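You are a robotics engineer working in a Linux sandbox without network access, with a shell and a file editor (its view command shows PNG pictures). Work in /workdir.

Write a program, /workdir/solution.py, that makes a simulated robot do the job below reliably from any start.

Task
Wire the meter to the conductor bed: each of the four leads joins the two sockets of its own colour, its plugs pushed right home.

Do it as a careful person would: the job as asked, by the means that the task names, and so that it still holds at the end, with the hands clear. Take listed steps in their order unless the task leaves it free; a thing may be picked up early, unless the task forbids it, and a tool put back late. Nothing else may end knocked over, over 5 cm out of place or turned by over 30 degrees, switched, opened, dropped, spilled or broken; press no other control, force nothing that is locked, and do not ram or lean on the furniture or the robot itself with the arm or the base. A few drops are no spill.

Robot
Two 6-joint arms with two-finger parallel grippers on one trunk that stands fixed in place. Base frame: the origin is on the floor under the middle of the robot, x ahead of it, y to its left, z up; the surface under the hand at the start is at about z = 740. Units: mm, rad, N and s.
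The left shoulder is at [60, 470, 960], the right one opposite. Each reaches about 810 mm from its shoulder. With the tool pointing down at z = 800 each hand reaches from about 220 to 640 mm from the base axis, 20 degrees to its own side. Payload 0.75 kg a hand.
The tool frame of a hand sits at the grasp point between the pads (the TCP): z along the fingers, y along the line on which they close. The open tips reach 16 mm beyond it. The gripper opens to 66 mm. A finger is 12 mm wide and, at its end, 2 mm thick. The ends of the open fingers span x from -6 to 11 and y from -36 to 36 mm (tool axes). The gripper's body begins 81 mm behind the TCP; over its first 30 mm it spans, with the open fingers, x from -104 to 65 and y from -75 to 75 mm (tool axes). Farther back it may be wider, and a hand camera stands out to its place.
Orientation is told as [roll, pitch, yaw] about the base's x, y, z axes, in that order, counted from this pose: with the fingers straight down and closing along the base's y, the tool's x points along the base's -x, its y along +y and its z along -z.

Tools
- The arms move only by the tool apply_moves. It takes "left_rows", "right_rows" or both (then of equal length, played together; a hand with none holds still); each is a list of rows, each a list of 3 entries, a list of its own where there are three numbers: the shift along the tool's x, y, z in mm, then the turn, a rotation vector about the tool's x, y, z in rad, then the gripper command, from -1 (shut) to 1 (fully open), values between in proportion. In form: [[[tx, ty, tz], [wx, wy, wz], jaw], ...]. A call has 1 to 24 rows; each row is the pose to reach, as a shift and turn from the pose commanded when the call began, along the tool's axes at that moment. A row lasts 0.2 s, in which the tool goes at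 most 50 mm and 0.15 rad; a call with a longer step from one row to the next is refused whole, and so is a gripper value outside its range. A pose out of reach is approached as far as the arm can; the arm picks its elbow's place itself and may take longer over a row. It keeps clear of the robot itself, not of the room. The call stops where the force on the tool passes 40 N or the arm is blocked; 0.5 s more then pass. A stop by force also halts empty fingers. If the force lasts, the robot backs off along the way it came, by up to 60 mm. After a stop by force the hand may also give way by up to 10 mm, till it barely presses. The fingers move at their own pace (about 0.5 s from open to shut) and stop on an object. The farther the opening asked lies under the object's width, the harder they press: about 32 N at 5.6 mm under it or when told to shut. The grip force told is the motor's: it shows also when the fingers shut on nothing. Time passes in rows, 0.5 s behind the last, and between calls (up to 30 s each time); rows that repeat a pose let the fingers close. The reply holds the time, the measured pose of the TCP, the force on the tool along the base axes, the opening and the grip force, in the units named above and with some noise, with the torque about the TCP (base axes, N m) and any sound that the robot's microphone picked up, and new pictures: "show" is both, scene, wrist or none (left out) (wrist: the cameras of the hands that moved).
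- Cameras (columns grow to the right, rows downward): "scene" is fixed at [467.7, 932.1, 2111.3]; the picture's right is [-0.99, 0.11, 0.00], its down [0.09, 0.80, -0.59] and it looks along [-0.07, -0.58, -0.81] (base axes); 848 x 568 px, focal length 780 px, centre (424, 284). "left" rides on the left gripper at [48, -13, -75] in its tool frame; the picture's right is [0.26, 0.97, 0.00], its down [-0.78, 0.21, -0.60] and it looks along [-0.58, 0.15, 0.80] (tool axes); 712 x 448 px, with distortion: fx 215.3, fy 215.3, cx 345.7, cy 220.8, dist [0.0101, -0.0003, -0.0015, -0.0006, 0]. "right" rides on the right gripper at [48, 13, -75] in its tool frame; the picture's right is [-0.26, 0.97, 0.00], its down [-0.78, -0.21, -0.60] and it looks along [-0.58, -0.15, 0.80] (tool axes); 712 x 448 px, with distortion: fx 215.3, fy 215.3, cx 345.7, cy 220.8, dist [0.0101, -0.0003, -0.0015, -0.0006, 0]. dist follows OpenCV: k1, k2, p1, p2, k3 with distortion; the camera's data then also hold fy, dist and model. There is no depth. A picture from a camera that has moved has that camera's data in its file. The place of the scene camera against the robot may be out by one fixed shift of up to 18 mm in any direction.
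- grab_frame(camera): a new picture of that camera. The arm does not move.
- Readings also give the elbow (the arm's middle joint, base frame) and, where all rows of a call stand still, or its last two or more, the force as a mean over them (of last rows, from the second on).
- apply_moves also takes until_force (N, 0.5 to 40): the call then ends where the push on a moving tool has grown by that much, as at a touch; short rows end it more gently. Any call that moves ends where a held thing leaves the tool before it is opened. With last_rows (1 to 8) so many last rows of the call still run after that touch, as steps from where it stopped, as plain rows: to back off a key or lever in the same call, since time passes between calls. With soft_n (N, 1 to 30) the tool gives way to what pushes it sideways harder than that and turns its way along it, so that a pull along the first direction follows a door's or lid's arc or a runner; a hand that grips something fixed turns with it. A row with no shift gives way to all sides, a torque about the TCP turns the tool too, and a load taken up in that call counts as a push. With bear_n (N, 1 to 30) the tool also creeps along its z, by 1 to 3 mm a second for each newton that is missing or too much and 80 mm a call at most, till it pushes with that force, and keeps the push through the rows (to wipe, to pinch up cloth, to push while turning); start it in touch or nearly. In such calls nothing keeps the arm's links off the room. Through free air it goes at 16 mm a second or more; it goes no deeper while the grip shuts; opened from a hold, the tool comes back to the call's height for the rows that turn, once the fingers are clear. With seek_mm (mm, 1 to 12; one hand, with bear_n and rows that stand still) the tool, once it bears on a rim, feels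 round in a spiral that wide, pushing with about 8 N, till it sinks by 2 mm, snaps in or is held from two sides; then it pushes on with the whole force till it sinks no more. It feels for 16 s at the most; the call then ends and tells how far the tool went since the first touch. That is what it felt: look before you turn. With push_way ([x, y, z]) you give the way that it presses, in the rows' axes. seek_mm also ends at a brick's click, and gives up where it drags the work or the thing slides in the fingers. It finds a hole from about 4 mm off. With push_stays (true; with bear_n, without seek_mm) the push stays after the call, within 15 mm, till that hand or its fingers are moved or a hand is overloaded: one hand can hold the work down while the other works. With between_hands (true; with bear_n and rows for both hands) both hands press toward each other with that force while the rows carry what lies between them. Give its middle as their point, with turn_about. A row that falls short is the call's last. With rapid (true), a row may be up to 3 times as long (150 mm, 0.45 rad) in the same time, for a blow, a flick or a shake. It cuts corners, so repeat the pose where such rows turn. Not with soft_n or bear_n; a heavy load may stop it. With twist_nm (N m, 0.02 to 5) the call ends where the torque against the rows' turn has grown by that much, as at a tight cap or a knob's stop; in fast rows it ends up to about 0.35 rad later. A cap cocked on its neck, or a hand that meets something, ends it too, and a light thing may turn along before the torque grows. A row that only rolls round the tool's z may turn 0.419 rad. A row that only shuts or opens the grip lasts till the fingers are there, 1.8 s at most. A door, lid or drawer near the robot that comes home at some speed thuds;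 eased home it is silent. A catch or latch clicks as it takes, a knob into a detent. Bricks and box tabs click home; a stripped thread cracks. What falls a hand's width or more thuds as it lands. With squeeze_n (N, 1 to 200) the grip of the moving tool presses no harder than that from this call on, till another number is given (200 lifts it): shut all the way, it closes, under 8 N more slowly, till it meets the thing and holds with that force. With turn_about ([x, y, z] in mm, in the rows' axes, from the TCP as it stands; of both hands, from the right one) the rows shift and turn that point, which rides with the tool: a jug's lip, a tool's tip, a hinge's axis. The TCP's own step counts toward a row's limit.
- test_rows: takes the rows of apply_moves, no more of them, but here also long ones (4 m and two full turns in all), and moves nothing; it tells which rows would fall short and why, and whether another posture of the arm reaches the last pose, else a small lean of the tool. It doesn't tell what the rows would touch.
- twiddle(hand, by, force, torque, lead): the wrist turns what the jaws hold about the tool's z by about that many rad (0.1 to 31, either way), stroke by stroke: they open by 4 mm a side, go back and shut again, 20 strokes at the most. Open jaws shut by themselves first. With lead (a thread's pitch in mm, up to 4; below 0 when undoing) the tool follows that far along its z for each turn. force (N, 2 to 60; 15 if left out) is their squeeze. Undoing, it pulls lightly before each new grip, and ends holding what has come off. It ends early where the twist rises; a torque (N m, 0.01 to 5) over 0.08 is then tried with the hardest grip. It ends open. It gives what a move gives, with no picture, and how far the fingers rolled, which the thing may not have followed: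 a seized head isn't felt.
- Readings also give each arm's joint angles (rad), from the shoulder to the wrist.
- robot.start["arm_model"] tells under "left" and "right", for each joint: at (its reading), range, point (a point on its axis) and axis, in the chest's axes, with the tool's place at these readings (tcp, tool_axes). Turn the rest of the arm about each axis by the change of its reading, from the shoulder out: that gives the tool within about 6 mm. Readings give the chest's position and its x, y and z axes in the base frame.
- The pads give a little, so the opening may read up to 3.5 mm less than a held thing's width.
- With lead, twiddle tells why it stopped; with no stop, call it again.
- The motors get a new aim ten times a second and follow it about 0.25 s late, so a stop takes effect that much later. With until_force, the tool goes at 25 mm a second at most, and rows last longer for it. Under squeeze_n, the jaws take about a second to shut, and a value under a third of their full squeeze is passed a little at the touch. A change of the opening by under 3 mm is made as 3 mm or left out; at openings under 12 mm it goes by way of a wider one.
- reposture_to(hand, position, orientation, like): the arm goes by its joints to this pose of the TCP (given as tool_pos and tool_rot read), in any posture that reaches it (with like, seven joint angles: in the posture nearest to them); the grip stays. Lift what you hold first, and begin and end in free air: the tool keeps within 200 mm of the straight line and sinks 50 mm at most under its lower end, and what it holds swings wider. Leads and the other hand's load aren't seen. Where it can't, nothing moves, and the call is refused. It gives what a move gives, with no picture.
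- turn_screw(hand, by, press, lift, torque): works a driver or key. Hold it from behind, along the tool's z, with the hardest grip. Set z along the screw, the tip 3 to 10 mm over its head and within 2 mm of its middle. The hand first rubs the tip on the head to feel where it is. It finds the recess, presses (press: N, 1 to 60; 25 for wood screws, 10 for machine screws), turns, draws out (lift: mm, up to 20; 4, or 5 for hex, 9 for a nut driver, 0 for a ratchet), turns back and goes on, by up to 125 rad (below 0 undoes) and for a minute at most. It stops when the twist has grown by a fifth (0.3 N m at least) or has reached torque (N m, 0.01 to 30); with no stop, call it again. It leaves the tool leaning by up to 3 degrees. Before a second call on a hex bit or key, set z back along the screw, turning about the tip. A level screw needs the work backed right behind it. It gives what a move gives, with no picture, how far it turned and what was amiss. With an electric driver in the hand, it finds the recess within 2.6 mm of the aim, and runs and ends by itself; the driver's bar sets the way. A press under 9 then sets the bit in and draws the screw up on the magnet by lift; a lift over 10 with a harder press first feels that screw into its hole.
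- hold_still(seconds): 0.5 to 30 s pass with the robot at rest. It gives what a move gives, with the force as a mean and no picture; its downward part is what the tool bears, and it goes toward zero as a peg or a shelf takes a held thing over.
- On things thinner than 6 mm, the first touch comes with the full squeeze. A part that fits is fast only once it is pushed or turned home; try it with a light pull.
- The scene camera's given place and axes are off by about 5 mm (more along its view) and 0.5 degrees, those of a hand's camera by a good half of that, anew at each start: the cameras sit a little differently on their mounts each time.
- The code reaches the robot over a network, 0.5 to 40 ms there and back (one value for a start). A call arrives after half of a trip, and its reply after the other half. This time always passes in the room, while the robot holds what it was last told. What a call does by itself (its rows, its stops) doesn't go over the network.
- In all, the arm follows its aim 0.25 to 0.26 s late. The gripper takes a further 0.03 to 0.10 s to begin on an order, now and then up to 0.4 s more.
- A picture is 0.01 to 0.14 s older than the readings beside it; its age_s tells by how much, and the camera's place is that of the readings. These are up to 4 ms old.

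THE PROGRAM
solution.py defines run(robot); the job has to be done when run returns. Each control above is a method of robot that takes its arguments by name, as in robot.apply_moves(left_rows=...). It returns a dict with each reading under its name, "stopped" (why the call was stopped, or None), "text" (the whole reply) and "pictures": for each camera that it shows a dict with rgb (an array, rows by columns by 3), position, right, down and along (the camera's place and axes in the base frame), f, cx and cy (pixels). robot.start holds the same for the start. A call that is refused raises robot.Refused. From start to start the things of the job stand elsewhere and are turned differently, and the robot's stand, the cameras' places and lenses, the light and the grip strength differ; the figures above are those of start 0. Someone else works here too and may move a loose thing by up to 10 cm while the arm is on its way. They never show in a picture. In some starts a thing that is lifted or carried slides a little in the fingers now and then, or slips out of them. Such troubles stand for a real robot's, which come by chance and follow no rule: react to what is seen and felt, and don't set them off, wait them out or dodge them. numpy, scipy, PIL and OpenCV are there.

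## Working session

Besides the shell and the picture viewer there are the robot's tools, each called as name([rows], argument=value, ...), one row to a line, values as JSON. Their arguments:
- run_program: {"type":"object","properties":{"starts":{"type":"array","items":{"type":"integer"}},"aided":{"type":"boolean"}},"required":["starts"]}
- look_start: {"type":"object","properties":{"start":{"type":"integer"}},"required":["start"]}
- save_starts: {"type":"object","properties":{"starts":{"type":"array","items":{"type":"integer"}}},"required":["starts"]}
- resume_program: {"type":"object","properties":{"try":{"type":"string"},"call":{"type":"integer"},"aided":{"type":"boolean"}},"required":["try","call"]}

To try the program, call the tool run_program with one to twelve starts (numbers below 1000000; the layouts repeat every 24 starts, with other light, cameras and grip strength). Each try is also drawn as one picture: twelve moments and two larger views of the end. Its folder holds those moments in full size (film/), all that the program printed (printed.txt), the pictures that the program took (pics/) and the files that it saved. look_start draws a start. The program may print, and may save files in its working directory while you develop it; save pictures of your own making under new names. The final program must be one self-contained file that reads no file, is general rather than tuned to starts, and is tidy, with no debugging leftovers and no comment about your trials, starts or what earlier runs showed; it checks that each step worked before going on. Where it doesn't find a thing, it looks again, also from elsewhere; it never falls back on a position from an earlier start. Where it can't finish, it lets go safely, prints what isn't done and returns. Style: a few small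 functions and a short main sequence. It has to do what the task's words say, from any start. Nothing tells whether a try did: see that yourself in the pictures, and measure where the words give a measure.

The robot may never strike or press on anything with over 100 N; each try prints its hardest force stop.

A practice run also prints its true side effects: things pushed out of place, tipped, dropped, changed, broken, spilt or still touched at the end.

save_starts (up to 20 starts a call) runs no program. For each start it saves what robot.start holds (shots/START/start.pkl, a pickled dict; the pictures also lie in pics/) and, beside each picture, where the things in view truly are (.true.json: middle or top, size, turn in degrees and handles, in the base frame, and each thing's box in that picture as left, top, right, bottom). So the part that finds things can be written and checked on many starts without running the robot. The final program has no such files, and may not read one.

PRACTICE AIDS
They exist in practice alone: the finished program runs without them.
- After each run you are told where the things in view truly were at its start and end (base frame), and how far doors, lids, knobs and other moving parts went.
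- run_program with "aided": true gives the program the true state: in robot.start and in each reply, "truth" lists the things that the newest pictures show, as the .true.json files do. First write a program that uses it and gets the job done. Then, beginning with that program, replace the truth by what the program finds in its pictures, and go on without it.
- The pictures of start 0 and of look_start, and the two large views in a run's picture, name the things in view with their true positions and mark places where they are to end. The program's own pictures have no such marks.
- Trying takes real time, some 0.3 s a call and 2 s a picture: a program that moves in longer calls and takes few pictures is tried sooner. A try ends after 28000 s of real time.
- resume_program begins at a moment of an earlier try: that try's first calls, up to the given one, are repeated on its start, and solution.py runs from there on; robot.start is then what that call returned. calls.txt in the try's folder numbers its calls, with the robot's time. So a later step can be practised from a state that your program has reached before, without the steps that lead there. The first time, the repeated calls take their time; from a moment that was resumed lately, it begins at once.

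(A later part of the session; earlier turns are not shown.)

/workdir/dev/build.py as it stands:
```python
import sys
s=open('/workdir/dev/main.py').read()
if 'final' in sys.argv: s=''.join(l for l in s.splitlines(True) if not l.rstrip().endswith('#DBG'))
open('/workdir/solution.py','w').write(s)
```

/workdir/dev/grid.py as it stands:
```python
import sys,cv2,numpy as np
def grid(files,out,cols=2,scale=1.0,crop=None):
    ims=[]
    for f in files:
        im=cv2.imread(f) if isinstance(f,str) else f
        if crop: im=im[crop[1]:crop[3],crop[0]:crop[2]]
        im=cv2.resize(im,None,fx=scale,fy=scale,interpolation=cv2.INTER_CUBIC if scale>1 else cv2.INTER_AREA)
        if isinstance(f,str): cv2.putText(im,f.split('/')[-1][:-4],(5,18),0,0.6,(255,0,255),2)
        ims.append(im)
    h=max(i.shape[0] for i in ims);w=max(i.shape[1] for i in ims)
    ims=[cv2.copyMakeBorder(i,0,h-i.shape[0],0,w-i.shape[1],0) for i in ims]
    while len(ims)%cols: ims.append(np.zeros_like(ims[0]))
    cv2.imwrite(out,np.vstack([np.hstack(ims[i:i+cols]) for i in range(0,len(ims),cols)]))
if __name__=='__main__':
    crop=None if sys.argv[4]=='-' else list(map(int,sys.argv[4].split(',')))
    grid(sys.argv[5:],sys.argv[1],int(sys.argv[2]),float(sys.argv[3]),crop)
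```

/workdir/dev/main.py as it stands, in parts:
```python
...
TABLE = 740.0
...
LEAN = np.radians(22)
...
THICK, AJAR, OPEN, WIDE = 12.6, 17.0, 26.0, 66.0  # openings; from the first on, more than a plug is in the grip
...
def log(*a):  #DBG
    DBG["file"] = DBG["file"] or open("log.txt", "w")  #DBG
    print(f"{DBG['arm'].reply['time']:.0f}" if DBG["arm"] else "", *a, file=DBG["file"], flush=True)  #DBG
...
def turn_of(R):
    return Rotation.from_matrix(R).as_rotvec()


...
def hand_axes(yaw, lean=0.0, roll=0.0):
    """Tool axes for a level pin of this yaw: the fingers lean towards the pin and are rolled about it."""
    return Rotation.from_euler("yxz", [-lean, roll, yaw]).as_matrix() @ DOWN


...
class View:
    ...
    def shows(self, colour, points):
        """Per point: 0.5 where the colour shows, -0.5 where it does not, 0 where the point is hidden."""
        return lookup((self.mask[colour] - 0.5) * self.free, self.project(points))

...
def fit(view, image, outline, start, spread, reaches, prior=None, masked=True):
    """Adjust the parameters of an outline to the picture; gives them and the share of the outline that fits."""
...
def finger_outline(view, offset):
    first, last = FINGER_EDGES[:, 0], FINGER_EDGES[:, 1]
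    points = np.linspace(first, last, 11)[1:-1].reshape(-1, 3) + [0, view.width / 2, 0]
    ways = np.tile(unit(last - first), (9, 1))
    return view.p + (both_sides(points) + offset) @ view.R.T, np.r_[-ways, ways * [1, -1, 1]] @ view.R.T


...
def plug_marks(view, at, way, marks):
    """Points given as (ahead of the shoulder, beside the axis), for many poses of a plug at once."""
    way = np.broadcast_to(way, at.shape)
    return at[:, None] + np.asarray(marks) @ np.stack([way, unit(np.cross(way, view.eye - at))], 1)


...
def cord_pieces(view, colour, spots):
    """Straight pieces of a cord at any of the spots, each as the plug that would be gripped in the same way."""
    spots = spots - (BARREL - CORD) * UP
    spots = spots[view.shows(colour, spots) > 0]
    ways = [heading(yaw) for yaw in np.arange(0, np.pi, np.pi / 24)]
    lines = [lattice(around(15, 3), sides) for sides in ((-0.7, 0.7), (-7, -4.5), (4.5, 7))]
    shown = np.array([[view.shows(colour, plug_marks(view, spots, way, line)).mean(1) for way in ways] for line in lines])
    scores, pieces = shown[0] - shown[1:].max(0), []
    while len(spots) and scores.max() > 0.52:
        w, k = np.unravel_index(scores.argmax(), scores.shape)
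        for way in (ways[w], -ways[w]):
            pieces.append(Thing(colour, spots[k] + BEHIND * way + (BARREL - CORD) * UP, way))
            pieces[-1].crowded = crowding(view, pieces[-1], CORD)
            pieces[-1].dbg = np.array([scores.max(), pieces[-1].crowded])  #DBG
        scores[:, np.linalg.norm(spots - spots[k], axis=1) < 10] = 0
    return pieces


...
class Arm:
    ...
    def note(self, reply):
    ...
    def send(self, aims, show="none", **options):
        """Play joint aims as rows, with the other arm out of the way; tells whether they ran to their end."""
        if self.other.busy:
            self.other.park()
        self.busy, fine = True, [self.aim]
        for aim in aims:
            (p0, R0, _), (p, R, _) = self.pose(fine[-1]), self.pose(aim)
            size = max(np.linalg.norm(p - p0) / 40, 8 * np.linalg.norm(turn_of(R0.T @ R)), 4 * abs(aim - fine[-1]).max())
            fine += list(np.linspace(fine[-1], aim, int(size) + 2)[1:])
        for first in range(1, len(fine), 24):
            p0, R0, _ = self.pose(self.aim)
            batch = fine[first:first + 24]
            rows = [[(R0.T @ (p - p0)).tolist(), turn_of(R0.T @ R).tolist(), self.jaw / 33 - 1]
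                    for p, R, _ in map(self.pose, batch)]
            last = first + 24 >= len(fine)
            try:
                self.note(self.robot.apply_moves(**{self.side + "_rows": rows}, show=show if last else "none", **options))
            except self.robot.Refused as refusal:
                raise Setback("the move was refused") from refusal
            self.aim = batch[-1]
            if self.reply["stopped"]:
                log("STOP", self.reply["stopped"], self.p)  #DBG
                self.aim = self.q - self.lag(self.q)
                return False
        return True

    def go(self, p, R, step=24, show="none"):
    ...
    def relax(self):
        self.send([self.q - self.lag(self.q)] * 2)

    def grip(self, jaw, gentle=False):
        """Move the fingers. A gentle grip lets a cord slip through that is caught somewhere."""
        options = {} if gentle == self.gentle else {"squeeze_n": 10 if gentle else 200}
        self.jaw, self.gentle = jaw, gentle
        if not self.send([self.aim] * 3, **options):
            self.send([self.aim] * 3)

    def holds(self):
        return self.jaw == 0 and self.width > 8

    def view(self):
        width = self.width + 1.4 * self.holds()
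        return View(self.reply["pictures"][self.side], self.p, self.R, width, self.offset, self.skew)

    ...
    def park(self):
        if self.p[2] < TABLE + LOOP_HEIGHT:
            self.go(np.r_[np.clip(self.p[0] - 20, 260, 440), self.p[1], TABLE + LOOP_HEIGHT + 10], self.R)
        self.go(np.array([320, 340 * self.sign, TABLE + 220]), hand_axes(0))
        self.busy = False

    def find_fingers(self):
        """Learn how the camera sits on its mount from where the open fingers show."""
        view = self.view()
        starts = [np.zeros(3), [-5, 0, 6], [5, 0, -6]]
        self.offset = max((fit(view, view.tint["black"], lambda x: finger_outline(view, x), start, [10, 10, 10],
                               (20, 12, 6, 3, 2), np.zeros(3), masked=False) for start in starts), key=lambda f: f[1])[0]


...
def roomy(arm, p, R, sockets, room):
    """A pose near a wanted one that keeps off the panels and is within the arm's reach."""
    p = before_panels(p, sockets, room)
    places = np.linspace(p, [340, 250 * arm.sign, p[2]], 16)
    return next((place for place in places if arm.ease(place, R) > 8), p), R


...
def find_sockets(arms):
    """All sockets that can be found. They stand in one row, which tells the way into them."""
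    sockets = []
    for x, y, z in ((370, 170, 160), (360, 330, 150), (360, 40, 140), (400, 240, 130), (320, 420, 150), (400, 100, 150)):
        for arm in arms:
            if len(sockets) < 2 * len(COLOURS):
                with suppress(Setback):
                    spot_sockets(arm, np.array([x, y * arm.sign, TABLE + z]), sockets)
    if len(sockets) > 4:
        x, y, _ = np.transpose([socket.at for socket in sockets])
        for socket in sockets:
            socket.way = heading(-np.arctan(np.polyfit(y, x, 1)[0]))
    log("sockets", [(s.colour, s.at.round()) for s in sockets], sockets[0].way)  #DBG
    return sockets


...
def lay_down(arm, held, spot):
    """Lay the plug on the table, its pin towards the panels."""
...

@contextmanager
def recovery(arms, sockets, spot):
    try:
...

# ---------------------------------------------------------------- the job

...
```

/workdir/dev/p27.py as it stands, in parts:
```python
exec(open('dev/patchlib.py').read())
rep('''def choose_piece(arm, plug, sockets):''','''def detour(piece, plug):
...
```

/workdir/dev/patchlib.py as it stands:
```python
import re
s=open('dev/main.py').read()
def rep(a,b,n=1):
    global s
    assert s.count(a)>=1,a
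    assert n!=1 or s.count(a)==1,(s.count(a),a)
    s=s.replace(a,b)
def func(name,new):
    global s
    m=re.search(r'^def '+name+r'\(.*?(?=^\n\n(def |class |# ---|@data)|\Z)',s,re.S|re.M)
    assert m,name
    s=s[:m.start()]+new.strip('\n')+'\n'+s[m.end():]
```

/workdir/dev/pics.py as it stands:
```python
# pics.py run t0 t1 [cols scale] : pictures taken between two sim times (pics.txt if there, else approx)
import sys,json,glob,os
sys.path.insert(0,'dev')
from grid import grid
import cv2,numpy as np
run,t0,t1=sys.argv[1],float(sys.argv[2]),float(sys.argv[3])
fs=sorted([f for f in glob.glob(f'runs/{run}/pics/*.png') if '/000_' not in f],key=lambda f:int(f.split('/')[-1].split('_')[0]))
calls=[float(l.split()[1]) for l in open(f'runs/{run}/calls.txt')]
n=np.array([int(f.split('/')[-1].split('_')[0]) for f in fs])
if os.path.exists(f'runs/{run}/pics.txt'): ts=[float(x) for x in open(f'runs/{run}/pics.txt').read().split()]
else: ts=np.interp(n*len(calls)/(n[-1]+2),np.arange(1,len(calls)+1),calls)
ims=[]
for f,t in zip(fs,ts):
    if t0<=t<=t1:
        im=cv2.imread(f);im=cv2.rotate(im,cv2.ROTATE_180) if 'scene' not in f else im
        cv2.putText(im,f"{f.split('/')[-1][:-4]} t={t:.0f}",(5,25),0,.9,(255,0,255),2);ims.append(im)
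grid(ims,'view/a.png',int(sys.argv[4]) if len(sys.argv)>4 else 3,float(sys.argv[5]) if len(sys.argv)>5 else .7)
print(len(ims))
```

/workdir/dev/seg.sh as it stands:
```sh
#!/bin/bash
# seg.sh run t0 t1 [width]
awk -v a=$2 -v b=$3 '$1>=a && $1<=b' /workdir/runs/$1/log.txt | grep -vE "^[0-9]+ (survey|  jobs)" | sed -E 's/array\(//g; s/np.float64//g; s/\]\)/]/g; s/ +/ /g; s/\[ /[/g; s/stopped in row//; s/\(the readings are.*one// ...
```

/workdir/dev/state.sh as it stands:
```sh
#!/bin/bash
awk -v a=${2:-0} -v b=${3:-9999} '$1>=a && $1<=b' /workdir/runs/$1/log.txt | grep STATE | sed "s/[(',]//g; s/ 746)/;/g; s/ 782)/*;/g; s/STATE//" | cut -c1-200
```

View /workdir/view/a.png

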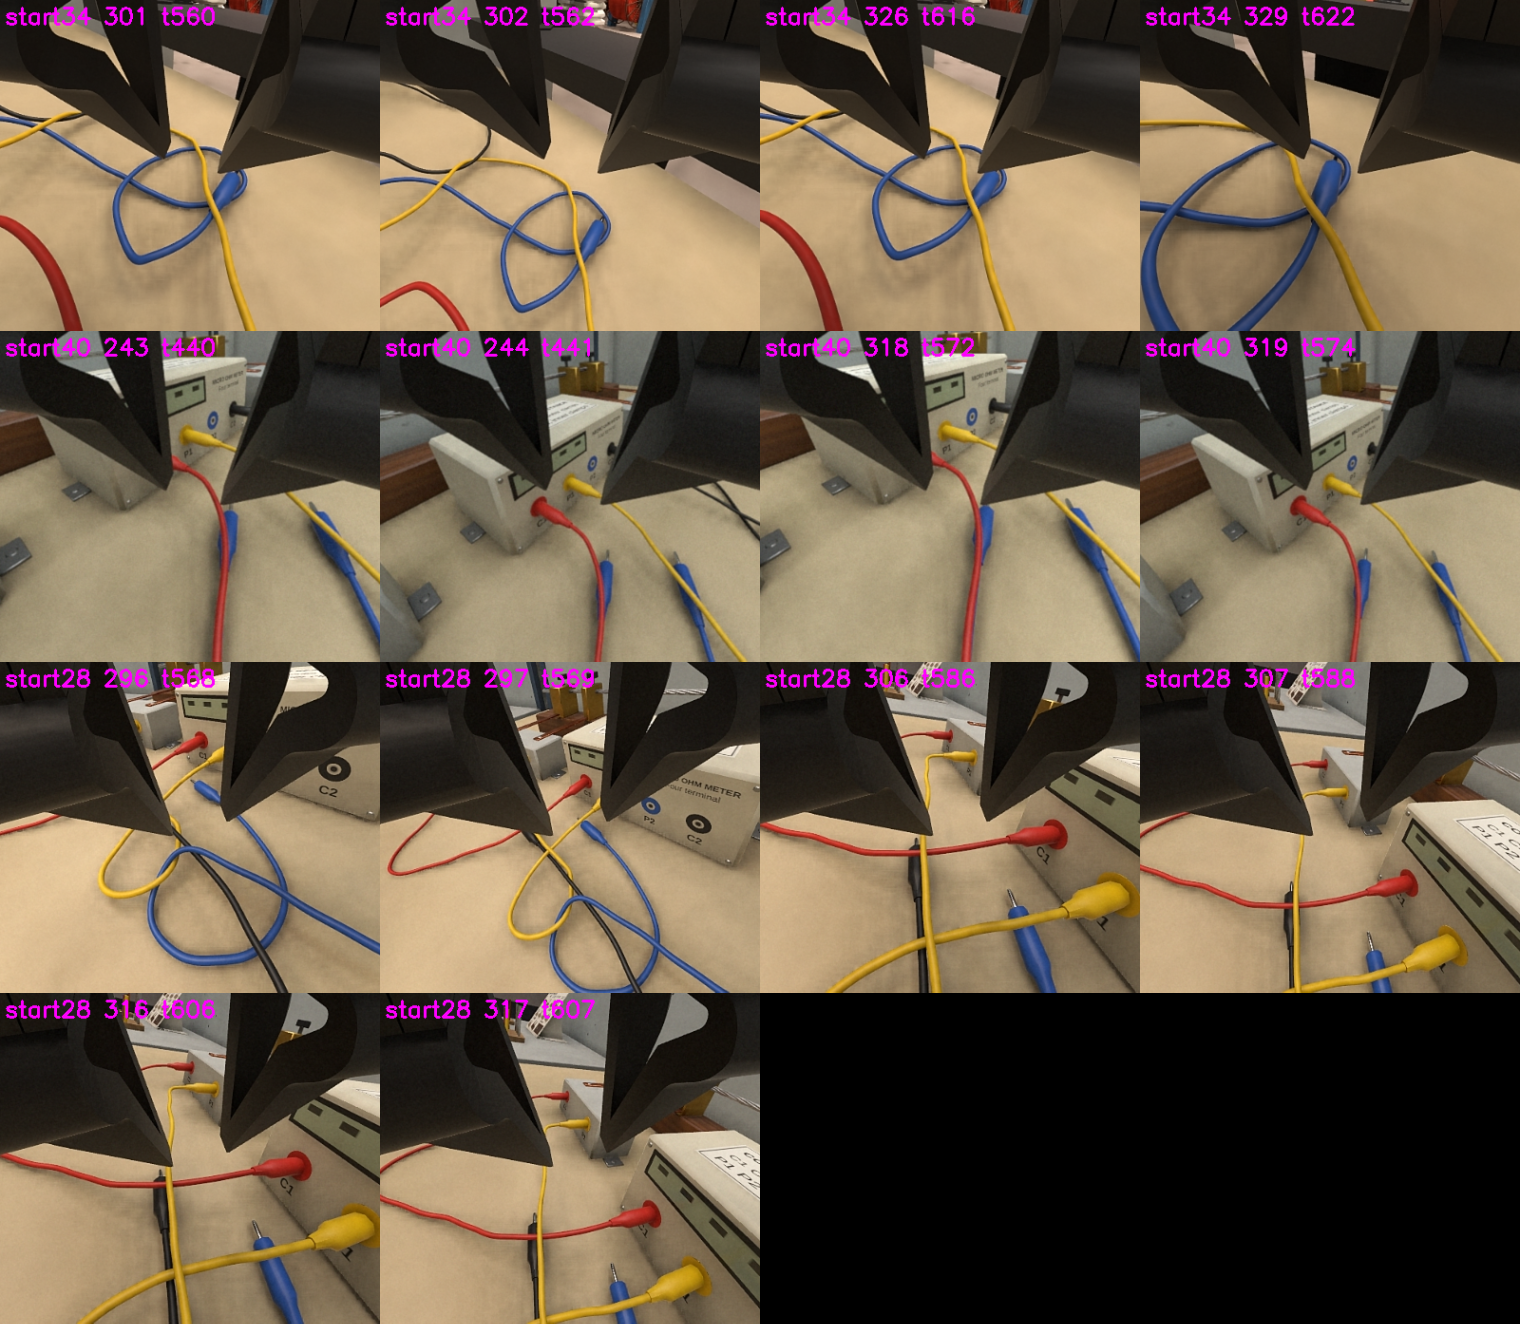

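```bash
cd /workdir && dev/state.sh 027_start39 515 590; dev/seg.sh 027_start39 520 552 200 | grep -v STATE; python3 dev/pics.py 027_start39 524 552 3 0.7
```

```text
520  [blu 517 -230*; blu 517 -25*; red 517 75*; red 517 330*; bla 517 -75*; bla 517 -330*; yel 457 -22; yel 517 25*;]
552  [blu 517 -230*; blu 515 -25*; red 517 75*; red 517 330*; bla 517 -75*; bla 517 -330*; yel 440 -43; yel 517 25*;]
587  [blu 517 -230*; blu 515 -25*; red 517 75*; red 517 330*; bla 517 -75*; bla 517 -330*; yel 385 -71 747) yel 517 25*;]
520 JOB left yellow [472.16 -18.82 746.2 ] -> [525.27 230.8 783.35]
524 again 60 [([468.18, -26.98, 750.46], -47, [0.83, 0.9 , 0.5 , 1.15])] ([457.0, -22.0, 746.0], 90, 41.0)
524 grip 31.98 [22. 0.] room 4 0.5
527 again 24 [([463.42, -25.49, 746.74], -48, [0.7 , 0.78, 1.5 , 1.07])] ([457.0, -22.0, 746.0], 90, 41.0)
529 down 2.5 [1.39 0.25 -0.44] [0.0, -1.0, 6.2]
530 shut [2.09 1.05 -0.84] 11.5 32.9
533 held [16.38 -0.75 -0.09 -0.05 -0.04 0.72 0.69] 11.5 0.0
534 STOP  3 (left hand): the force on the tool passed its limit at 40 N  [433.9 21.6 823.5]
534 SETBACK the move was stopped
538 STOP  3 (left hand): the force on the tool passed its limit at 40 N  [431.1 24.4 820. ]
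540 STOP  3 (left hand): the force on the tool passed its limit at 40 N  [430.5 25.5 819.1]
544 STOP  3 (left hand): the force on the tool passed its limit at 40 N  [429.3 26.9 818.6]
552 JOB right yellow [453.85 -41.58 746.2 ] -> None
6
```

View /workdir/view/a.png

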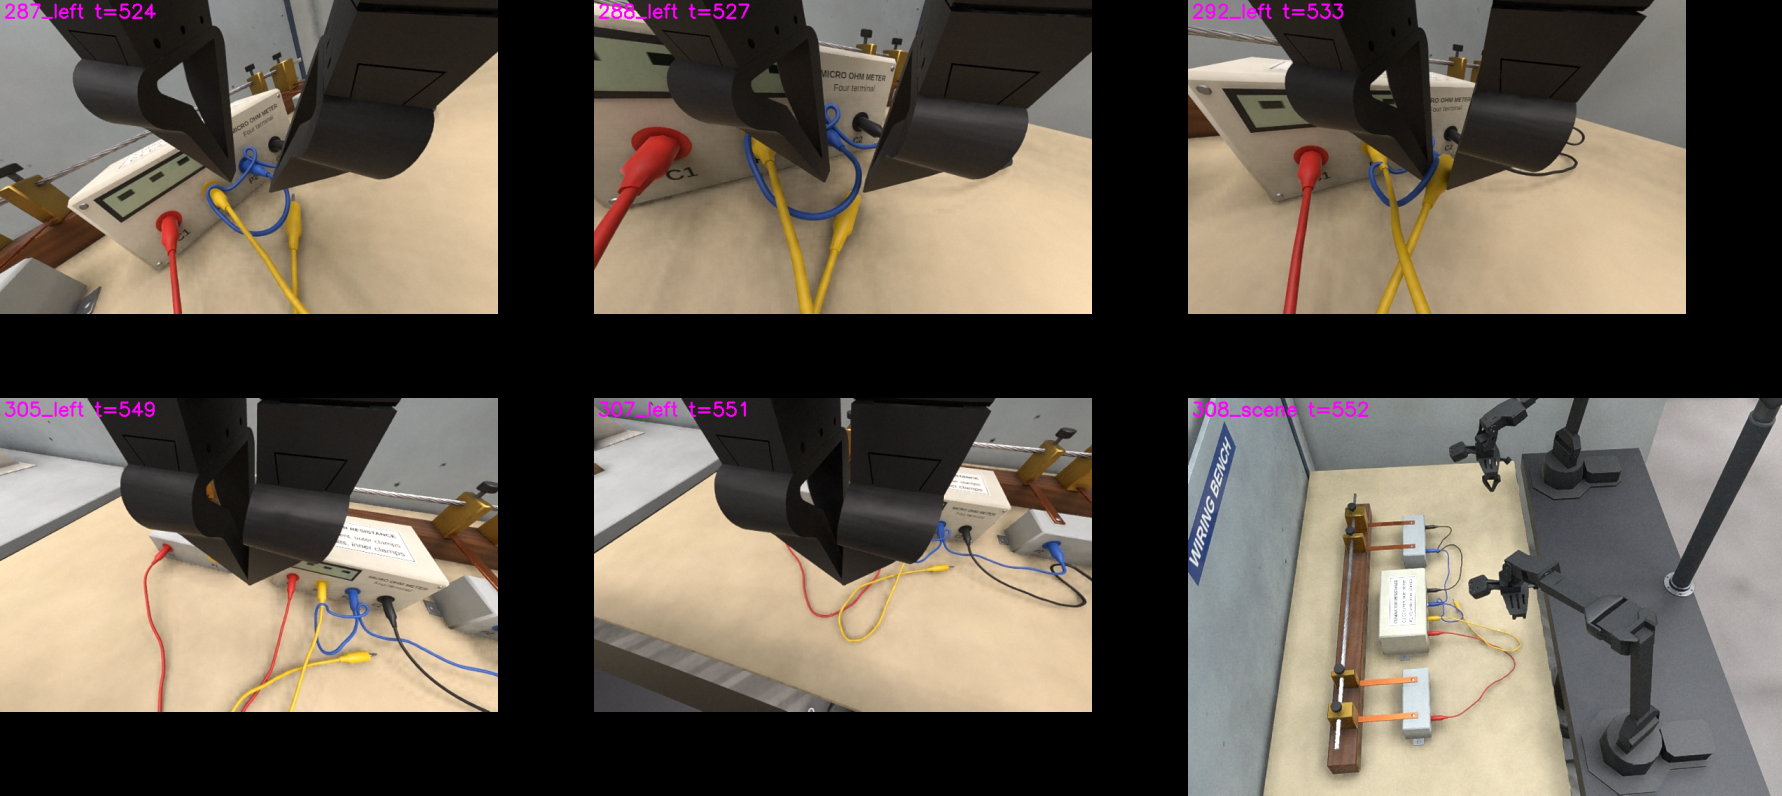

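```bash
cd /workdir && cat > dev/p28.py <<'EOF'
exec(open('dev/patchlib.py').read())
func('recover','''
def back_away(arm, sockets, spot):
    """Draw back from the panels, lay down whatever is held and lift the open hand."""
    arm.relax()
    if not arm.holds():
        arm.grip(OPEN)
    if arm.p[2] > TABLE + 35:
        arm.go(*roomy(arm, arm.p, arm.R, sockets, 75), 8)
    arm.go(np.r_[arm.p[:2] - 40 * arm.R[:2, 2], max(arm.p[2], TABLE + 80)], arm.R, 12)
    if arm.holds():
        lay_down(arm, None, spot)


def recover(arm, sockets, spot):
    """Free the hand after a setback. Where a cord holds it back, it puts its plug down right there."""
    for _ in range(3):
        with suppress(Setback):
            back_away(arm, sockets, spot)
            return
        with suppress(Setback):
            if arm.holds():
                arm.go(np.r_[arm.p[:2], TABLE + 25], arm.R, 8)
        with suppress(Setback):
            arm.grip(OPEN)
''')
rep('''self.go(np.array([320, 340 * self.sign, TABLE + 220]), hand_axes(0))''','''self.go(np.array([320, 340 * self.sign, TABLE + 220]), hand_axes(0, LEAN))''')
open('dev/main.py','w').write(s)
EOF
python3 dev/p28.py && python3 dev/build.py final && awk 'length>120{print FNR": "length}' solution.py; wc -l solution.py; python3 -m pyflakes solution.py 2>&1 | head; python3 - <<'EOF'
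import re,ast
s=open('/workdir/solution.py').read()
t=ast.parse(s)
names=[n.name for n in ast.walk(t) if isinstance(n,(ast.FunctionDef,ast.ClassDef))]+re.findall(r'\b[A-Z][A-Z_]{2,}\b',s)
print([n for n in sorted(set(names)) if len(re.findall(r'\b'+n+r'\b',s))<2])
print(sorted([(n.end_lineno-n.lineno+1,n.name) for n in ast.walk(t) if isinstance(n,ast.FunctionDef)])[-12:])
print(len([n for n in ast.walk(t) if isinstance(n,ast.FunctionDef)]))
EOF
grep -nE "dbg|log\(|truth|DBG|pickle|open\(" solution.py
```

```text
307: 122
459: 121
468: 122
550: 121
754: 121
1207 solution.py
python3.13: No module named pyflakes
['MORPH_CLOSE', 'recover', 'run']
[(17, 'route'), (19, 'inspect'), (19, 'pick_up'), (19, 'tug'), (20, '__init__'), (20, 'held_plug'), (20, 'seated_plug'), (22, 'fill_sockets'), (23, 'fit'), (23, 'lying_plugs'), (24, 'send'), (26, 'enter')]
114
268:    tint = -0.35 * np.log(0.02 - view.tint[colour]) if colour == "black" else view.tint[colour]  # out of its shadow
```

```bash
cd /workdir && cat > dev/p29.py <<'EOF'
exec(open('dev/patchlib.py').read())
old=open('dev/main_027.py').read()
block=old[old.index('@contextmanager\ndef recovery'):old.index('# ---------------------------------------------------------------- the job')]
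rep('# ---------------------------------------------------------------- the job',block+'# ---------------------------------------------------------------- the job')
rep('''    shown = np.array([[view.shows(colour, plug_marks(view, spots, way, line)).mean(1) for way in ways] for line in lines])
''','''    shown = np.array([[view.shows(colour, plug_marks(view, spots, way, line)).mean(1) for way in ways]
                      for line in lines])
''')
rep('''            size = max(np.linalg.norm(p - p0) / 40, 8 * np.linalg.norm(turn_of(R0.T @ R)), 4 * abs(aim - fine[-1]).max())
''','''            size = max(np.linalg.norm(p - p0) / 40, 8 * np.linalg.norm(turn_of(R0.T @ R)),
                       4 * abs(aim - fine[-1]).max())
''')
rep('''                self.note(self.robot.apply_moves(**{self.side + "_rows": rows}, show=show if last else "none", **options))
''','''                self.note(self.robot.apply_moves(**{self.side + "_rows": rows}, **options,
                                                 show=show if last else "none"))
''')
rep('''    for x, y, z in ((370, 170, 160), (360, 330, 150), (360, 40, 140), (400, 240, 130), (320, 420, 150), (400, 100, 150)):
''','''    places = (370, 170, 160), (360, 330, 150), (360, 40, 140), (400, 240, 130), (320, 420, 150), (400, 100, 150)
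    for x, y, z in places:
''')
open('dev/main.py','w').write(s)
EOF
python3 dev/p29.py && python3 dev/build.py final && awk 'length>120{print FNR": "$0}' solution.py; diff <(grep -v '#DBG$' dev/main_027.py) solution.py
```

```text
553:                                (20, 12, 6, 3, 2), np.zeros(3), masked=False) for start in starts), key=lambda f: f[1])[0]
307c307,308
<     shown = np.array([[view.shows(colour, plug_marks(view, spots, way, line)).mean(1) for way in ways] for line in lines])
---
>     shown = np.array([[view.shows(colour, plug_marks(view, spots, way, line)).mean(1) for way in ways]
>                       for line in lines])
459c460,461
<             size = max(np.linalg.norm(p - p0) / 40, 8 * np.linalg.norm(turn_of(R0.T @ R)), 4 * abs(aim - fine[-1]).max())
---
>             size = max(np.linalg.norm(p - p0) / 40, 8 * np.linalg.norm(turn_of(R0.T @ R)),
>                        4 * abs(aim - fine[-1]).max())
468c470,471
<                 self.note(self.robot.apply_moves(**{self.side + "_rows": rows}, show=show if last else "none", **options))
---
>                 self.note(self.robot.apply_moves(**{self.side + "_rows": rows}, **options,
>                                                  show=show if last else "none"))
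542c545
<         self.go(np.array([320, 340 * self.sign, TABLE + 220]), hand_axes(0))
---
>         self.go(np.array([320, 340 * self.sign, TABLE + 220]), hand_axes(0, LEAN))
754c757,758
<     for x, y, z in ((370, 170, 160), (360, 330, 150), (360, 40, 140), (400, 240, 130), (320, 420, 150), (400, 100, 150)):
---
>     places = (370, 170, 160), (360, 330, 150), (360, 40, 140), (400, 240, 130), (320, 420, 150), (400, 100, 150)
>     for x, y, z in places:
1098a1103,1114
> def back_away(arm, sockets, spot):
>     """Draw back from the panels, lay down whatever is held and lift the open hand."""
>     arm.relax()
>     if not arm.holds():
>         arm.grip(OPEN)
>     if arm.p[2] > TABLE + 35:
>         arm.go(*roomy(arm, arm.p, arm.R, sockets, 75), 8)
>     arm.go(np.r_[arm.p[:2] - 40 * arm.R[:2, 2], max(arm.p[2], TABLE + 80)], arm.R, 12)
>     if arm.holds():
>         lay_down(arm, None, spot)
> 
> 
1100c1116
<     """After a setback: back away, lay down whatever is held and lift the open hand."""
---
>     """Free the hand after a setback. Where a cord holds it back, it puts its plug down right there."""
1103,1110c1119
<             arm.relax()
<             if not arm.holds():
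<                 arm.grip(OPEN)
<             if arm.p[2] > TABLE + 35:
<                 arm.go(*roomy(arm, arm.p, arm.R, sockets, 75), 8)
<             arm.go(np.r_[arm.p[:2] - 40 * arm.R[:2, 2], max(arm.p[2], TABLE + 80)], arm.R, 12)
<             if arm.holds():
<                 lay_down(arm, None, spot)
---
>             back_away(arm, sockets, spot)
1112,1113c1121,1125
<         spot = before_panels(arm.p, sockets, 114)
<     arm.grip(OPEN)
---
>         with suppress(Setback):
>             if arm.holds():
>                 arm.go(np.r_[arm.p[:2], TABLE + 25], arm.R, 8)
>         with suppress(Setback):
>             arm.grip(OPEN)
```

```bash
cd /workdir && cat > dev/p30.py <<'EOF'
exec(open('dev/patchlib.py').read())
rep('''        starts = [np.zeros(3), [-5, 0, 6], [5, 0, -6]]
        self.offset = max((fit(view, view.tint["black"], lambda x: finger_outline(view, x), start, [10, 10, 10],
                               (20, 12, 6, 3, 2), np.zeros(3), masked=False) for start in starts), key=lambda f: f[1])[0]
''','''        fits = [fit(view, view.tint["black"], lambda x: finger_outline(view, x), start, [10, 10, 10],
                    (20, 12, 6, 3, 2), np.zeros(3), masked=False) for start in ([0, 0, 0], [-5, 0, 6], [5, 0, -6])]
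        self.offset = max(fits, key=lambda found: found[1])[0]
''')
rep('''    tint = -0.35 * np.log(0.02 - view.tint[colour]) if colour == "black" else view.tint[colour]  # out of its shadow
''','''    tint = view.tint[colour]
    if colour == "black":
        tint = -0.35 * np.log(0.02 - tint)  # sets the plug off against its own shadow
''')
open('dev/main.py','w').write(s)
EOF
python3 dev/p30.py && python3 dev/build.py && python3 -c "import ast;ast.parse(open('solution.py').read())" && cp dev/main.py dev/main_028.py
```

```text
(no output)
```

run_program(starts=[72,49,50,51,52,53,54,67,57,58,59,62], aided=true)

```text
start 72: the program ran to its end; ended at 904 s after 439 calls; force stops 3, the hardest at 40 N; side effects: none; picture: runs/028_start72/film.png
truly, at the start (base frame, mm): blue meter lead middle [406.0, 169.0, 743.0]; blue banana plug middle [389.0, 11.0, 746.0], turned 97.0 degrees; blue banana plug middle [443.0, 14.0, 746.0], turned 143.0 degrees; red meter lead middle [227.0, 230.0, 743.0]; red banana plug middle [222.0, 70.0, 746.0], turned 69.0 degrees; red banana plug middle [276.0, 78.0, 746.0], turned 88.0 degrees; black meter lead middle [337.0, -324.0, 744.0]; black banana plug middle [412.0, -182.0, 746.0], turned 54.0 degrees; black banana plug middle [453.0, -215.0, 746.0], turned -171.0 degrees; yellow meter lead middle [335.0, -230.0, 744.0]; yellow banana plug middle [249.0, -94.0, 746.0], turned -153.0 degrees; yellow banana plug middle [300.0, -77.0, 746.0], turned -158.0 degrees
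truly, at the end (base frame, mm): blue meter lead middle [369.0, -119.0, 763.0]; blue banana plug middle [517.0, -230.0, 782.0], turned -94.0 degrees; blue banana plug middle [517.0, -25.0, 782.0], turned 91.0 degrees; red meter lead middle [375.0, 204.0, 758.0]; red banana plug middle [517.0, 75.0, 782.0], turned 175.0 degrees; red banana plug middle [517.0, 330.0, 782.0], turned -91.0 degrees; black meter lead middle [375.0, -203.0, 758.0]; black banana plug middle [517.0, -75.0, 782.0], turned 89.0 degrees; black banana plug middle [517.0, -330.0, 782.0], turned 91.0 degrees; yellow meter lead middle [375.0, 135.0, 754.0]; yellow banana plug middle [517.0, 25.0, 782.0], turned -90.0 degrees; yellow banana plug middle [517.0, 230.0, 782.0], turned 38.0 degrees

start 49: the program ran to its end; ended at 717 s after 355 calls; force stops 1, the hardest at 40 N; side effects: none; picture: runs/028_start49/film.png
truly, at the start (base frame, mm): blue meter lead middle [289.0, 219.0, 747.0]; blue banana plug middle [351.0, 76.0, 746.0], turned -44.0 degrees; blue banana plug middle [396.0, 105.0, 746.0], turned 179.0 degrees; red meter lead middle [333.0, 289.0, 743.0]; red banana plug middle [245.0, 155.0, 746.0], turned 38.0 degrees; red banana plug middle [295.0, 134.0, 746.0], turned 131.0 degrees; black meter lead middle [433.0, -275.0, 743.0]; black banana plug middle [353.0, -148.0, 746.0], turned -3.0 degrees; black banana plug middle [397.0, -116.0, 746.0], turned -102.0 degrees; yellow meter lead middle [234.0, -146.0, 743.0]; yellow banana plug middle [247.0, 13.0, 746.0], turned -78.0 degrees; yellow banana plug middle [299.0, -1.0, 746.0], turned -44.0 degrees
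truly, at the end (base frame, mm): blue meter lead middle [381.0, 3.0, 770.0]; blue banana plug middle [467.0, -180.0, 782.0], turned 115.0 degrees; blue banana plug middle [467.0, 25.0, 782.0], turned -107.0 degrees; red meter lead middle [379.0, 206.0, 766.0]; red banana plug middle [467.0, 380.0, 782.0], turned -90.0 degrees; red banana plug middle [467.0, 125.0, 782.0], turned -96.0 degrees; black meter lead middle [326.0, -142.0, 760.0]; black banana plug middle [467.0, -25.0, 782.0], turned 105.0 degrees; black banana plug middle [467.0, -280.0, 782.0], turned -91.0 degrees; yellow meter lead middle [319.0, 177.0, 759.0]; yellow banana plug middle [467.0, 280.0, 782.0], turned -100.0 degrees; yellow banana plug middle [467.0, 75.0, 782.0], turned -109.0 degrees

start 50: the program ran to its end; ended at 1268 s after 612 calls; force stops 10, the hardest at 41 N; side effects: none; picture: runs/028_start50/film.png
truly, at the start (base frame, mm): blue meter lead middle [362.0, 174.0, 743.0]; blue banana plug middle [391.0, 19.0, 746.0], turned 3.0 degrees; blue banana plug middle [444.0, 35.0, 746.0], turned 110.0 degrees; red meter lead middle [310.0, 139.0, 743.0]; red banana plug middle [230.0, 1.0, 746.0], turned -19.0 degrees; red banana plug middle [280.0, -16.0, 746.0], turned -13.0 degrees; black meter lead middle [419.0, -278.0, 743.0]; black banana plug middle [360.0, -130.0, 746.0], turned -33.0 degrees; black banana plug middle [412.0, -119.0, 746.0], turned -121.0 degrees; yellow meter lead middle [303.0, -247.0, 743.0]; yellow banana plug middle [244.0, -99.0, 746.0], turned -52.0 degrees; yellow banana plug middle [297.0, -88.0, 746.0], turned -18.0 degrees
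truly, at the end (base frame, mm): blue meter lead middle [426.0, -63.0, 766.0]; blue banana plug middle [517.0, -25.0, 782.0], turned -91.0 degrees; blue banana plug middle [517.0, -230.0, 782.0], turned -91.0 degrees; red meter lead middle [428.0, 138.0, 765.0]; red banana plug middle [517.0, 330.0, 782.0], turned 93.0 degrees; red banana plug middle [517.0, 75.0, 782.0], turned 90.0 degrees; black meter lead middle [432.0, -133.0, 761.0]; black banana plug middle [517.0, -75.0, 782.0], turned 74.0 degrees; black banana plug middle [517.0, -330.0, 782.0], turned 91.0 degrees; yellow meter lead middle [401.0, 107.0, 766.0]; yellow banana plug middle [517.0, 25.0, 782.0], turned -92.0 degrees; yellow banana plug middle [517.0, 230.0, 782.0], turned 90.0 degrees

start 51: the program did not end by itself; ended at 608 s after 292 calls; force stops 2, the hardest at 40 N; side effects: none; picture: runs/028_start51/film.png
truly, at the start (base frame, mm): blue meter lead middle [401.0, 284.0, 743.0]; blue banana plug middle [460.0, 128.0, 746.0], turned 86.0 degrees; blue banana plug middle [502.0, 172.0, 746.0], turned 45.0 degrees; red meter lead middle [387.0, 348.0, 744.0]; red banana plug middle [393.0, 189.0, 746.0], turned -78.0 degrees; red banana plug middle [432.0, 197.0, 746.0], turned -162.0 degrees; black meter lead middle [361.0, -154.0, 743.0]; black banana plug middle [369.0, 9.0, 746.0], turned -69.0 degrees; black banana plug middle [418.0, -15.0, 746.0], turned -169.0 degrees; yellow meter lead middle [278.0, -336.0, 743.0]; yellow banana plug middle [271.0, -177.0, 746.0], turned -71.0 degrees; yellow banana plug middle [324.0, -184.0, 746.0], turned 179.0 degrees
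truly, at the end (base frame, mm): blue meter lead middle [414.0, -62.0, 767.0]; blue banana plug middle [517.0, -25.0, 782.0], turned 90.0 degrees; blue banana plug middle [517.0, -230.0, 782.0], turned -90.0 degrees; red meter lead middle [421.0, 137.0, 768.0]; red banana plug middle [517.0, 330.0, 782.0], turned 115.0 degrees; red banana plug middle [517.0, 75.0, 782.0], turned -108.0 degrees; black meter lead middle [408.0, -189.0, 769.0]; black banana plug middle [516.0, -330.0, 782.0], turned 90.0 degrees; black banana plug middle [517.0, -75.0, 782.0], turned -96.0 degrees; yellow meter lead middle [361.0, -74.0, 754.0]; yellow banana plug middle [517.0, 25.0, 782.0], turned -91.0 degrees; yellow banana plug middle [481.0, -207.0, 746.0], turned -122.0 degrees

start 52: the program ran to its end; ended at 772 s after 370 calls; force stops 1, the hardest at 40 N; side effects: none; picture: runs/028_start52/film.png
truly, at the start (base frame, mm): blue meter lead middle [401.0, 112.0, 743.0]; blue banana plug middle [378.0, -45.0, 746.0], turned 95.0 degrees; blue banana plug middle [432.0, -44.0, 746.0], turned 140.0 degrees; red meter lead middle [252.0, 223.0, 743.0]; red banana plug middle [299.0, 71.0, 746.0], turned 113.0 degrees; red banana plug middle [347.0, 95.0, 746.0], turned 105.0 degrees; black meter lead middle [415.0, -274.0, 743.0]; black banana plug middle [372.0, -124.0, 746.0], turned -165.0 degrees; black banana plug middle [424.0, -112.0, 746.0], turned -17.0 degrees; yellow meter lead middle [360.0, -335.0, 743.0]; yellow banana plug middle [264.0, -207.0, 746.0], turned -96.0 degrees; yellow banana plug middle [312.0, -184.0, 746.0], turned 114.0 degrees
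truly, at the end (base frame, mm): blue meter lead middle [439.0, -115.0, 769.0]; blue banana plug middle [517.0, -75.0, 782.0], turned -95.0 degrees; blue banana plug middle [517.0, -280.0, 782.0], turned 90.0 degrees; red meter lead middle [376.0, 152.0, 755.0]; red banana plug middle [517.0, 25.0, 782.0], turned 97.0 degrees; red banana plug middle [517.0, 280.0, 782.0], turned -92.0 degrees; black meter lead middle [412.0, -198.0, 764.0]; black banana plug middle [517.0, -125.0, 782.0], turned -114.0 degrees; black banana plug middle [517.0, -380.0, 782.0], turned 91.0 degrees; yellow meter lead middle [417.0, 18.0, 763.0]; yellow banana plug middle [517.0, -25.0, 782.0], turned -94.0 degrees; yellow banana plug middle [517.0, 180.0, 782.0], turned 89.0 degrees

start 53: the program ran to its end; ended at 1508 s after 725 calls; force stops 1, the hardest at 40 N; side effects: none; picture: runs/028_start53/film.png
truly, at the start (base frame, mm): blue meter lead middle [409.0, 288.0, 743.0]; blue banana plug middle [441.0, 132.0, 746.0], turned 115.0 degrees; blue banana plug middle [491.0, 152.0, 746.0], turned 161.0 degrees; red meter lead middle [343.0, 135.0, 743.0]; red banana plug middle [267.0, -5.0, 746.0], turned 63.0 degrees; red banana plug middle [318.0, -22.0, 746.0], turned 59.0 degrees; black meter lead middle [465.0, -328.0, 743.0]; black banana plug middle [384.0, -197.0, 746.0], turned 14.0 degrees; black banana plug middle [430.0, -170.0, 746.0], turned -101.0 degrees; yellow meter lead middle [350.0, -196.0, 743.0]; yellow banana plug middle [372.0, -54.0, 746.0], turned -35.0 degrees; yellow banana plug middle [426.0, -53.0, 746.0], turned -120.0 degrees
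truly, at the end (base frame, mm): blue meter lead middle [448.0, -131.0, 795.0]; blue banana plug middle [517.0, -280.0, 782.0], turned -90.0 degrees; blue banana plug middle [517.0, -75.0, 782.0], turned -92.0 degrees; red meter lead middle [436.0, 87.0, 790.0]; red banana plug middle [517.0, 280.0, 782.0], turned -90.0 degrees; red banana plug middle [517.0, 25.0, 782.0], turned 93.0 degrees; black meter lead middle [382.0, -262.0, 767.0]; black banana plug middle [517.0, -380.0, 782.0], turned 89.0 degrees; black banana plug middle [517.0, -125.0, 782.0], turned 120.0 degrees; yellow meter lead middle [392.0, 119.0, 766.0]; yellow banana plug middle [517.0, 180.0, 782.0], turned -90.0 degrees; yellow banana plug middle [517.0, -25.0, 782.0], turned -95.0 degrees

start 54: the program ran to its end; ended at 755 s after 379 calls; force stops 0; side effects: none; picture: runs/028_start54/film.png
truly, at the start (base frame, mm): blue meter lead middle [369.0, 154.0, 743.0]; blue banana plug middle [345.0, -6.0, 746.0], turned 44.0 degrees; blue banana plug middle [395.0, 13.0, 746.0], turned -173.0 degrees; red meter lead middle [393.0, 325.0, 743.0]; red banana plug middle [342.0, 174.0, 746.0], turned 172.0 degrees; red banana plug middle [395.0, 166.0, 746.0], turned 96.0 degrees; black meter lead middle [484.0, -193.0, 743.0]; black banana plug middle [412.0, -67.0, 746.0], turned 15.0 degrees; black banana plug middle [454.0, -33.0, 746.0], turned -108.0 degrees; yellow meter lead middle [249.0, -266.0, 743.0]; yellow banana plug middle [242.0, -107.0, 746.0], turned -71.0 degrees; yellow banana plug middle [296.0, -114.0, 746.0], turned -37.0 degrees
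truly, at the end (base frame, mm): blue meter lead middle [389.0, -126.0, 760.0]; blue banana plug middle [517.0, -25.0, 782.0], turned -93.0 degrees; blue banana plug middle [517.0, -230.0, 782.0], turned -121.0 degrees; red meter lead middle [375.0, 205.0, 758.0]; red banana plug middle [517.0, 75.0, 782.0], turned 88.0 degrees; red banana plug middle [517.0, 330.0, 782.0], turned -91.0 degrees; black meter lead middle [404.0, -207.0, 759.0]; black banana plug middle [517.0, -330.0, 782.0], turned 99.0 degrees; black banana plug middle [517.0, -75.0, 782.0], turned -129.0 degrees; yellow meter lead middle [388.0, 128.0, 761.0]; yellow banana plug middle [517.0, 25.0, 782.0], turned -92.0 degrees; yellow banana plug middle [517.0, 230.0, 782.0], turned 91.0 degrees

start 67: the program ran to its end; ended at 918 s after 439 calls; force stops 1, the hardest at 40 N; side effects: none; picture: runs/028_start67/film.png
truly, at the start (base frame, mm): blue meter lead middle [363.0, 361.0, 743.0]; blue banana plug middle [291.0, 215.0, 746.0], turned -109.0 degrees; blue banana plug middle [361.0, 202.0, 746.0], turned -7.0 degrees; red meter lead middle [288.0, 295.0, 743.0]; red banana plug middle [266.0, 138.0, 746.0], turned 25.0 degrees; red banana plug middle [320.0, 139.0, 746.0], turned 162.0 degrees; black meter lead middle [446.0, -228.0, 743.0]; black banana plug middle [387.0, -95.0, 746.0], turned 1.0 degrees; black banana plug middle [432.0, -66.0, 746.0], turned -115.0 degrees; yellow meter lead middle [331.0, -109.0, 743.0]; yellow banana plug middle [242.0, 16.0, 746.0], turned -24.0 degrees; yellow banana plug middle [286.0, 47.0, 746.0], turned -22.0 degrees
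truly, at the end (base frame, mm): blue meter lead middle [369.0, 50.0, 767.0]; blue banana plug middle [467.0, -130.0, 782.0], turned 92.0 degrees; blue banana plug middle [467.0, 75.0, 782.0], turned -90.0 degrees; red meter lead middle [352.0, 303.0, 757.0]; red banana plug middle [467.0, 430.0, 782.0], turned -90.0 degrees; red banana plug middle [467.0, 175.0, 782.0], turned -131.0 degrees; black meter lead middle [349.0, -106.0, 758.0]; black banana plug middle [467.0, -230.0, 782.0], turned 96.0 degrees; black banana plug middle [467.0, 25.0, 782.0], turned -109.0 degrees; yellow meter lead middle [349.0, 194.0, 760.0]; yellow banana plug middle [467.0, 125.0, 782.0], turned -161.0 degrees; yellow banana plug middle [467.0, 330.0, 782.0], turned -89.0 degrees

start 57: the program ran to its end; ended at 1680 s after 777 calls; force stops 11, the hardest at 40 N; side effects: none; picture: runs/028_start57/film.png
truly, at the start (base frame, mm): blue meter lead middle [500.0, 289.0, 743.0]; blue banana plug middle [450.0, 162.0, 746.0], turned -13.0 degrees; blue banana plug middle [492.0, 128.0, 746.0], turned 132.0 degrees; red meter lead middle [244.0, 251.0, 743.0]; red banana plug middle [253.0, 92.0, 746.0], turned 94.0 degrees; red banana plug middle [306.0, 104.0, 746.0], turned 91.0 degrees; black meter lead middle [483.0, -148.0, 743.0]; black banana plug middle [414.0, -16.0, 746.0], turned 2.0 degrees; black banana plug middle [460.0, 12.0, 746.0], turned -108.0 degrees; yellow meter lead middle [259.0, -225.0, 743.0]; yellow banana plug middle [237.0, -67.0, 746.0], turned -66.0 degrees; yellow banana plug middle [291.0, -69.0, 746.0], turned -32.0 degrees
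truly, at the end (base frame, mm): blue meter lead middle [391.0, -120.0, 757.0]; blue banana plug middle [517.0, -25.0, 782.0], turned 91.0 degrees; blue banana plug middle [517.0, -230.0, 782.0], turned -92.0 degrees; red meter lead middle [397.0, 202.0, 758.0]; red banana plug middle [517.0, 330.0, 782.0], turned -100.0 degrees; red banana plug middle [517.0, 75.0, 782.0], turned -125.0 degrees; black meter lead middle [376.0, -199.0, 757.0]; black banana plug middle [517.0, -75.0, 782.0], turned -103.0 degrees; black banana plug middle [517.0, -330.0, 782.0], turned 91.0 degrees; yellow meter lead middle [366.0, 133.0, 758.0]; yellow banana plug middle [517.0, 230.0, 782.0], turned -106.0 degrees; yellow banana plug middle [511.0, 25.0, 782.0], turned 96.0 degrees
Not done: the yellow lead has only 1 of its 2 plugs pushed home.

start 58: the program did not end by itself; ended at 670 s after 307 calls; force stops 0; side effects: none; picture: runs/028_start58/film.png
truly, at the start (base frame, mm): blue meter lead middle [345.0, 146.0, 743.0]; blue banana plug middle [325.0, -15.0, 746.0], turned 43.0 degrees; blue banana plug middle [374.0, 7.0, 746.0], turned 178.0 degrees; red meter lead middle [291.0, 216.0, 743.0]; red banana plug middle [243.0, 64.0, 746.0], turned 73.0 degrees; red banana plug middle [297.0, 57.0, 746.0], turned 69.0 degrees; black meter lead middle [410.0, -199.0, 743.0]; black banana plug middle [391.0, -90.0, 746.0], turned -9.0 degrees; black banana plug middle [433.0, -56.0, 746.0], turned -64.0 degrees; yellow meter lead middle [351.0, -313.0, 743.0]; yellow banana plug middle [331.0, -156.0, 746.0], turned -66.0 degrees; yellow banana plug middle [385.0, -158.0, 746.0], turned -17.0 degrees
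truly, at the end (base frame, mm): blue meter lead middle [393.0, -136.0, 757.0]; blue banana plug middle [517.0, -25.0, 782.0], turned -91.0 degrees; blue banana plug middle [517.0, -230.0, 782.0], turned -97.0 degrees; red meter lead middle [398.0, 203.0, 760.0]; red banana plug middle [517.0, 330.0, 782.0], turned -90.0 degrees; red banana plug middle [517.0, 75.0, 782.0], turned 86.0 degrees; black meter lead middle [450.0, -198.0, 764.0]; black banana plug middle [517.0, -75.0, 782.0], turned -38.0 degrees; black banana plug middle [517.0, -330.0, 782.0], turned 87.0 degrees; yellow meter lead middle [362.0, -98.0, 755.0]; yellow banana plug middle [203.0, -23.0, 746.0], turned -152.0 degrees; yellow banana plug middle [517.0, 25.0, 782.0], turned -91.0 degrees

start 59: the program ran to its end; ended at 892 s after 431 calls; force stops 0; side effects: none; picture: runs/028_start59/film.png
truly, at the start (base frame, mm): blue meter lead middle [401.0, 219.0, 743.0]; blue banana plug middle [465.0, 73.0, 746.0], turned 19.0 degrees; blue banana plug middle [510.0, 103.0, 746.0], turned -167.0 degrees; red meter lead middle [375.0, 210.0, 745.0]; red banana plug middle [272.0, 88.0, 746.0], turned -36.0 degrees; red banana plug middle [316.0, 63.0, 746.0], turned -23.0 degrees; black meter lead middle [515.0, -270.0, 783.0]; black banana plug middle [407.0, -174.0, 746.0], turned -140.0 degrees; black banana plug middle [451.0, -142.0, 746.0], turned 23.0 degrees; yellow meter lead middle [339.0, -199.0, 743.0]; yellow banana plug middle [339.0, -40.0, 746.0], turned -87.0 degrees; yellow banana plug middle [392.0, -50.0, 746.0], turned -37.0 degrees
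truly, at the end (base frame, mm): blue meter lead middle [391.0, -150.0, 770.0]; blue banana plug middle [517.0, -75.0, 782.0], turned -90.0 degrees; blue banana plug middle [517.0, -280.0, 782.0], turned 90.0 degrees; red meter lead middle [449.0, 172.0, 764.0]; red banana plug middle [517.0, 25.0, 782.0], turned 93.0 degrees; red banana plug middle [517.0, 280.0, 782.0], turned 94.0 degrees; black meter lead middle [377.0, -244.0, 760.0]; black banana plug middle [517.0, -380.0, 782.0], turned 90.0 degrees; black banana plug middle [517.0, -125.0, 782.0], turned 90.0 degrees; yellow meter lead middle [370.0, 73.0, 757.0]; yellow banana plug middle [517.0, 180.0, 782.0], turned 97.0 degrees; yellow banana plug middle [517.0, -25.0, 782.0], turned -92.0 degrees

start 62: the program ran to its end; ended at 1204 s after 563 calls; force stops 4, the hardest at 46 N; side effects: none; picture: runs/028_start62/film.png
truly, at the start (base frame, mm): blue meter lead middle [478.0, 104.0, 742.0]; blue banana plug middle [430.0, -42.0, 746.0], turned -2.0 degrees; blue banana plug middle [481.0, -57.0, 746.0], turned 12.0 degrees; red meter lead middle [371.0, 204.0, 743.0]; red banana plug middle [287.0, 68.0, 746.0], turned 59.0 degrees; red banana plug middle [337.0, 48.0, 746.0], turned 56.0 degrees; black meter lead middle [307.0, -198.0, 743.0]; black banana plug middle [321.0, -39.0, 746.0], turned -60.0 degrees; black banana plug middle [373.0, -54.0, 746.0], turned -148.0 degrees; yellow meter lead middle [447.0, -421.0, 743.0]; yellow banana plug middle [394.0, -271.0, 746.0], turned -55.0 degrees; yellow banana plug middle [448.0, -262.0, 746.0], turned -20.0 degrees
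truly, at the end (base frame, mm): blue meter lead middle [405.0, -145.0, 761.0]; blue banana plug middle [517.0, -75.0, 782.0], turned -90.0 degrees; blue banana plug middle [517.0, -280.0, 782.0], turned 91.0 degrees; red meter lead middle [402.0, 152.0, 756.0]; red banana plug middle [517.0, 280.0, 782.0], turned -136.0 degrees; red banana plug middle [517.0, 25.0, 782.0], turned 94.0 degrees; black meter lead middle [425.0, -206.0, 766.0]; black banana plug middle [517.0, -125.0, 782.0], turned -89.0 degrees; black banana plug middle [517.0, -380.0, 782.0], turned 90.0 degrees; yellow meter lead middle [430.0, 13.0, 767.0]; yellow banana plug middle [517.0, 180.0, 782.0], turned -89.0 degrees; yellow banana plug middle [517.0, -25.0, 782.0], turned -96.0 degrees
```

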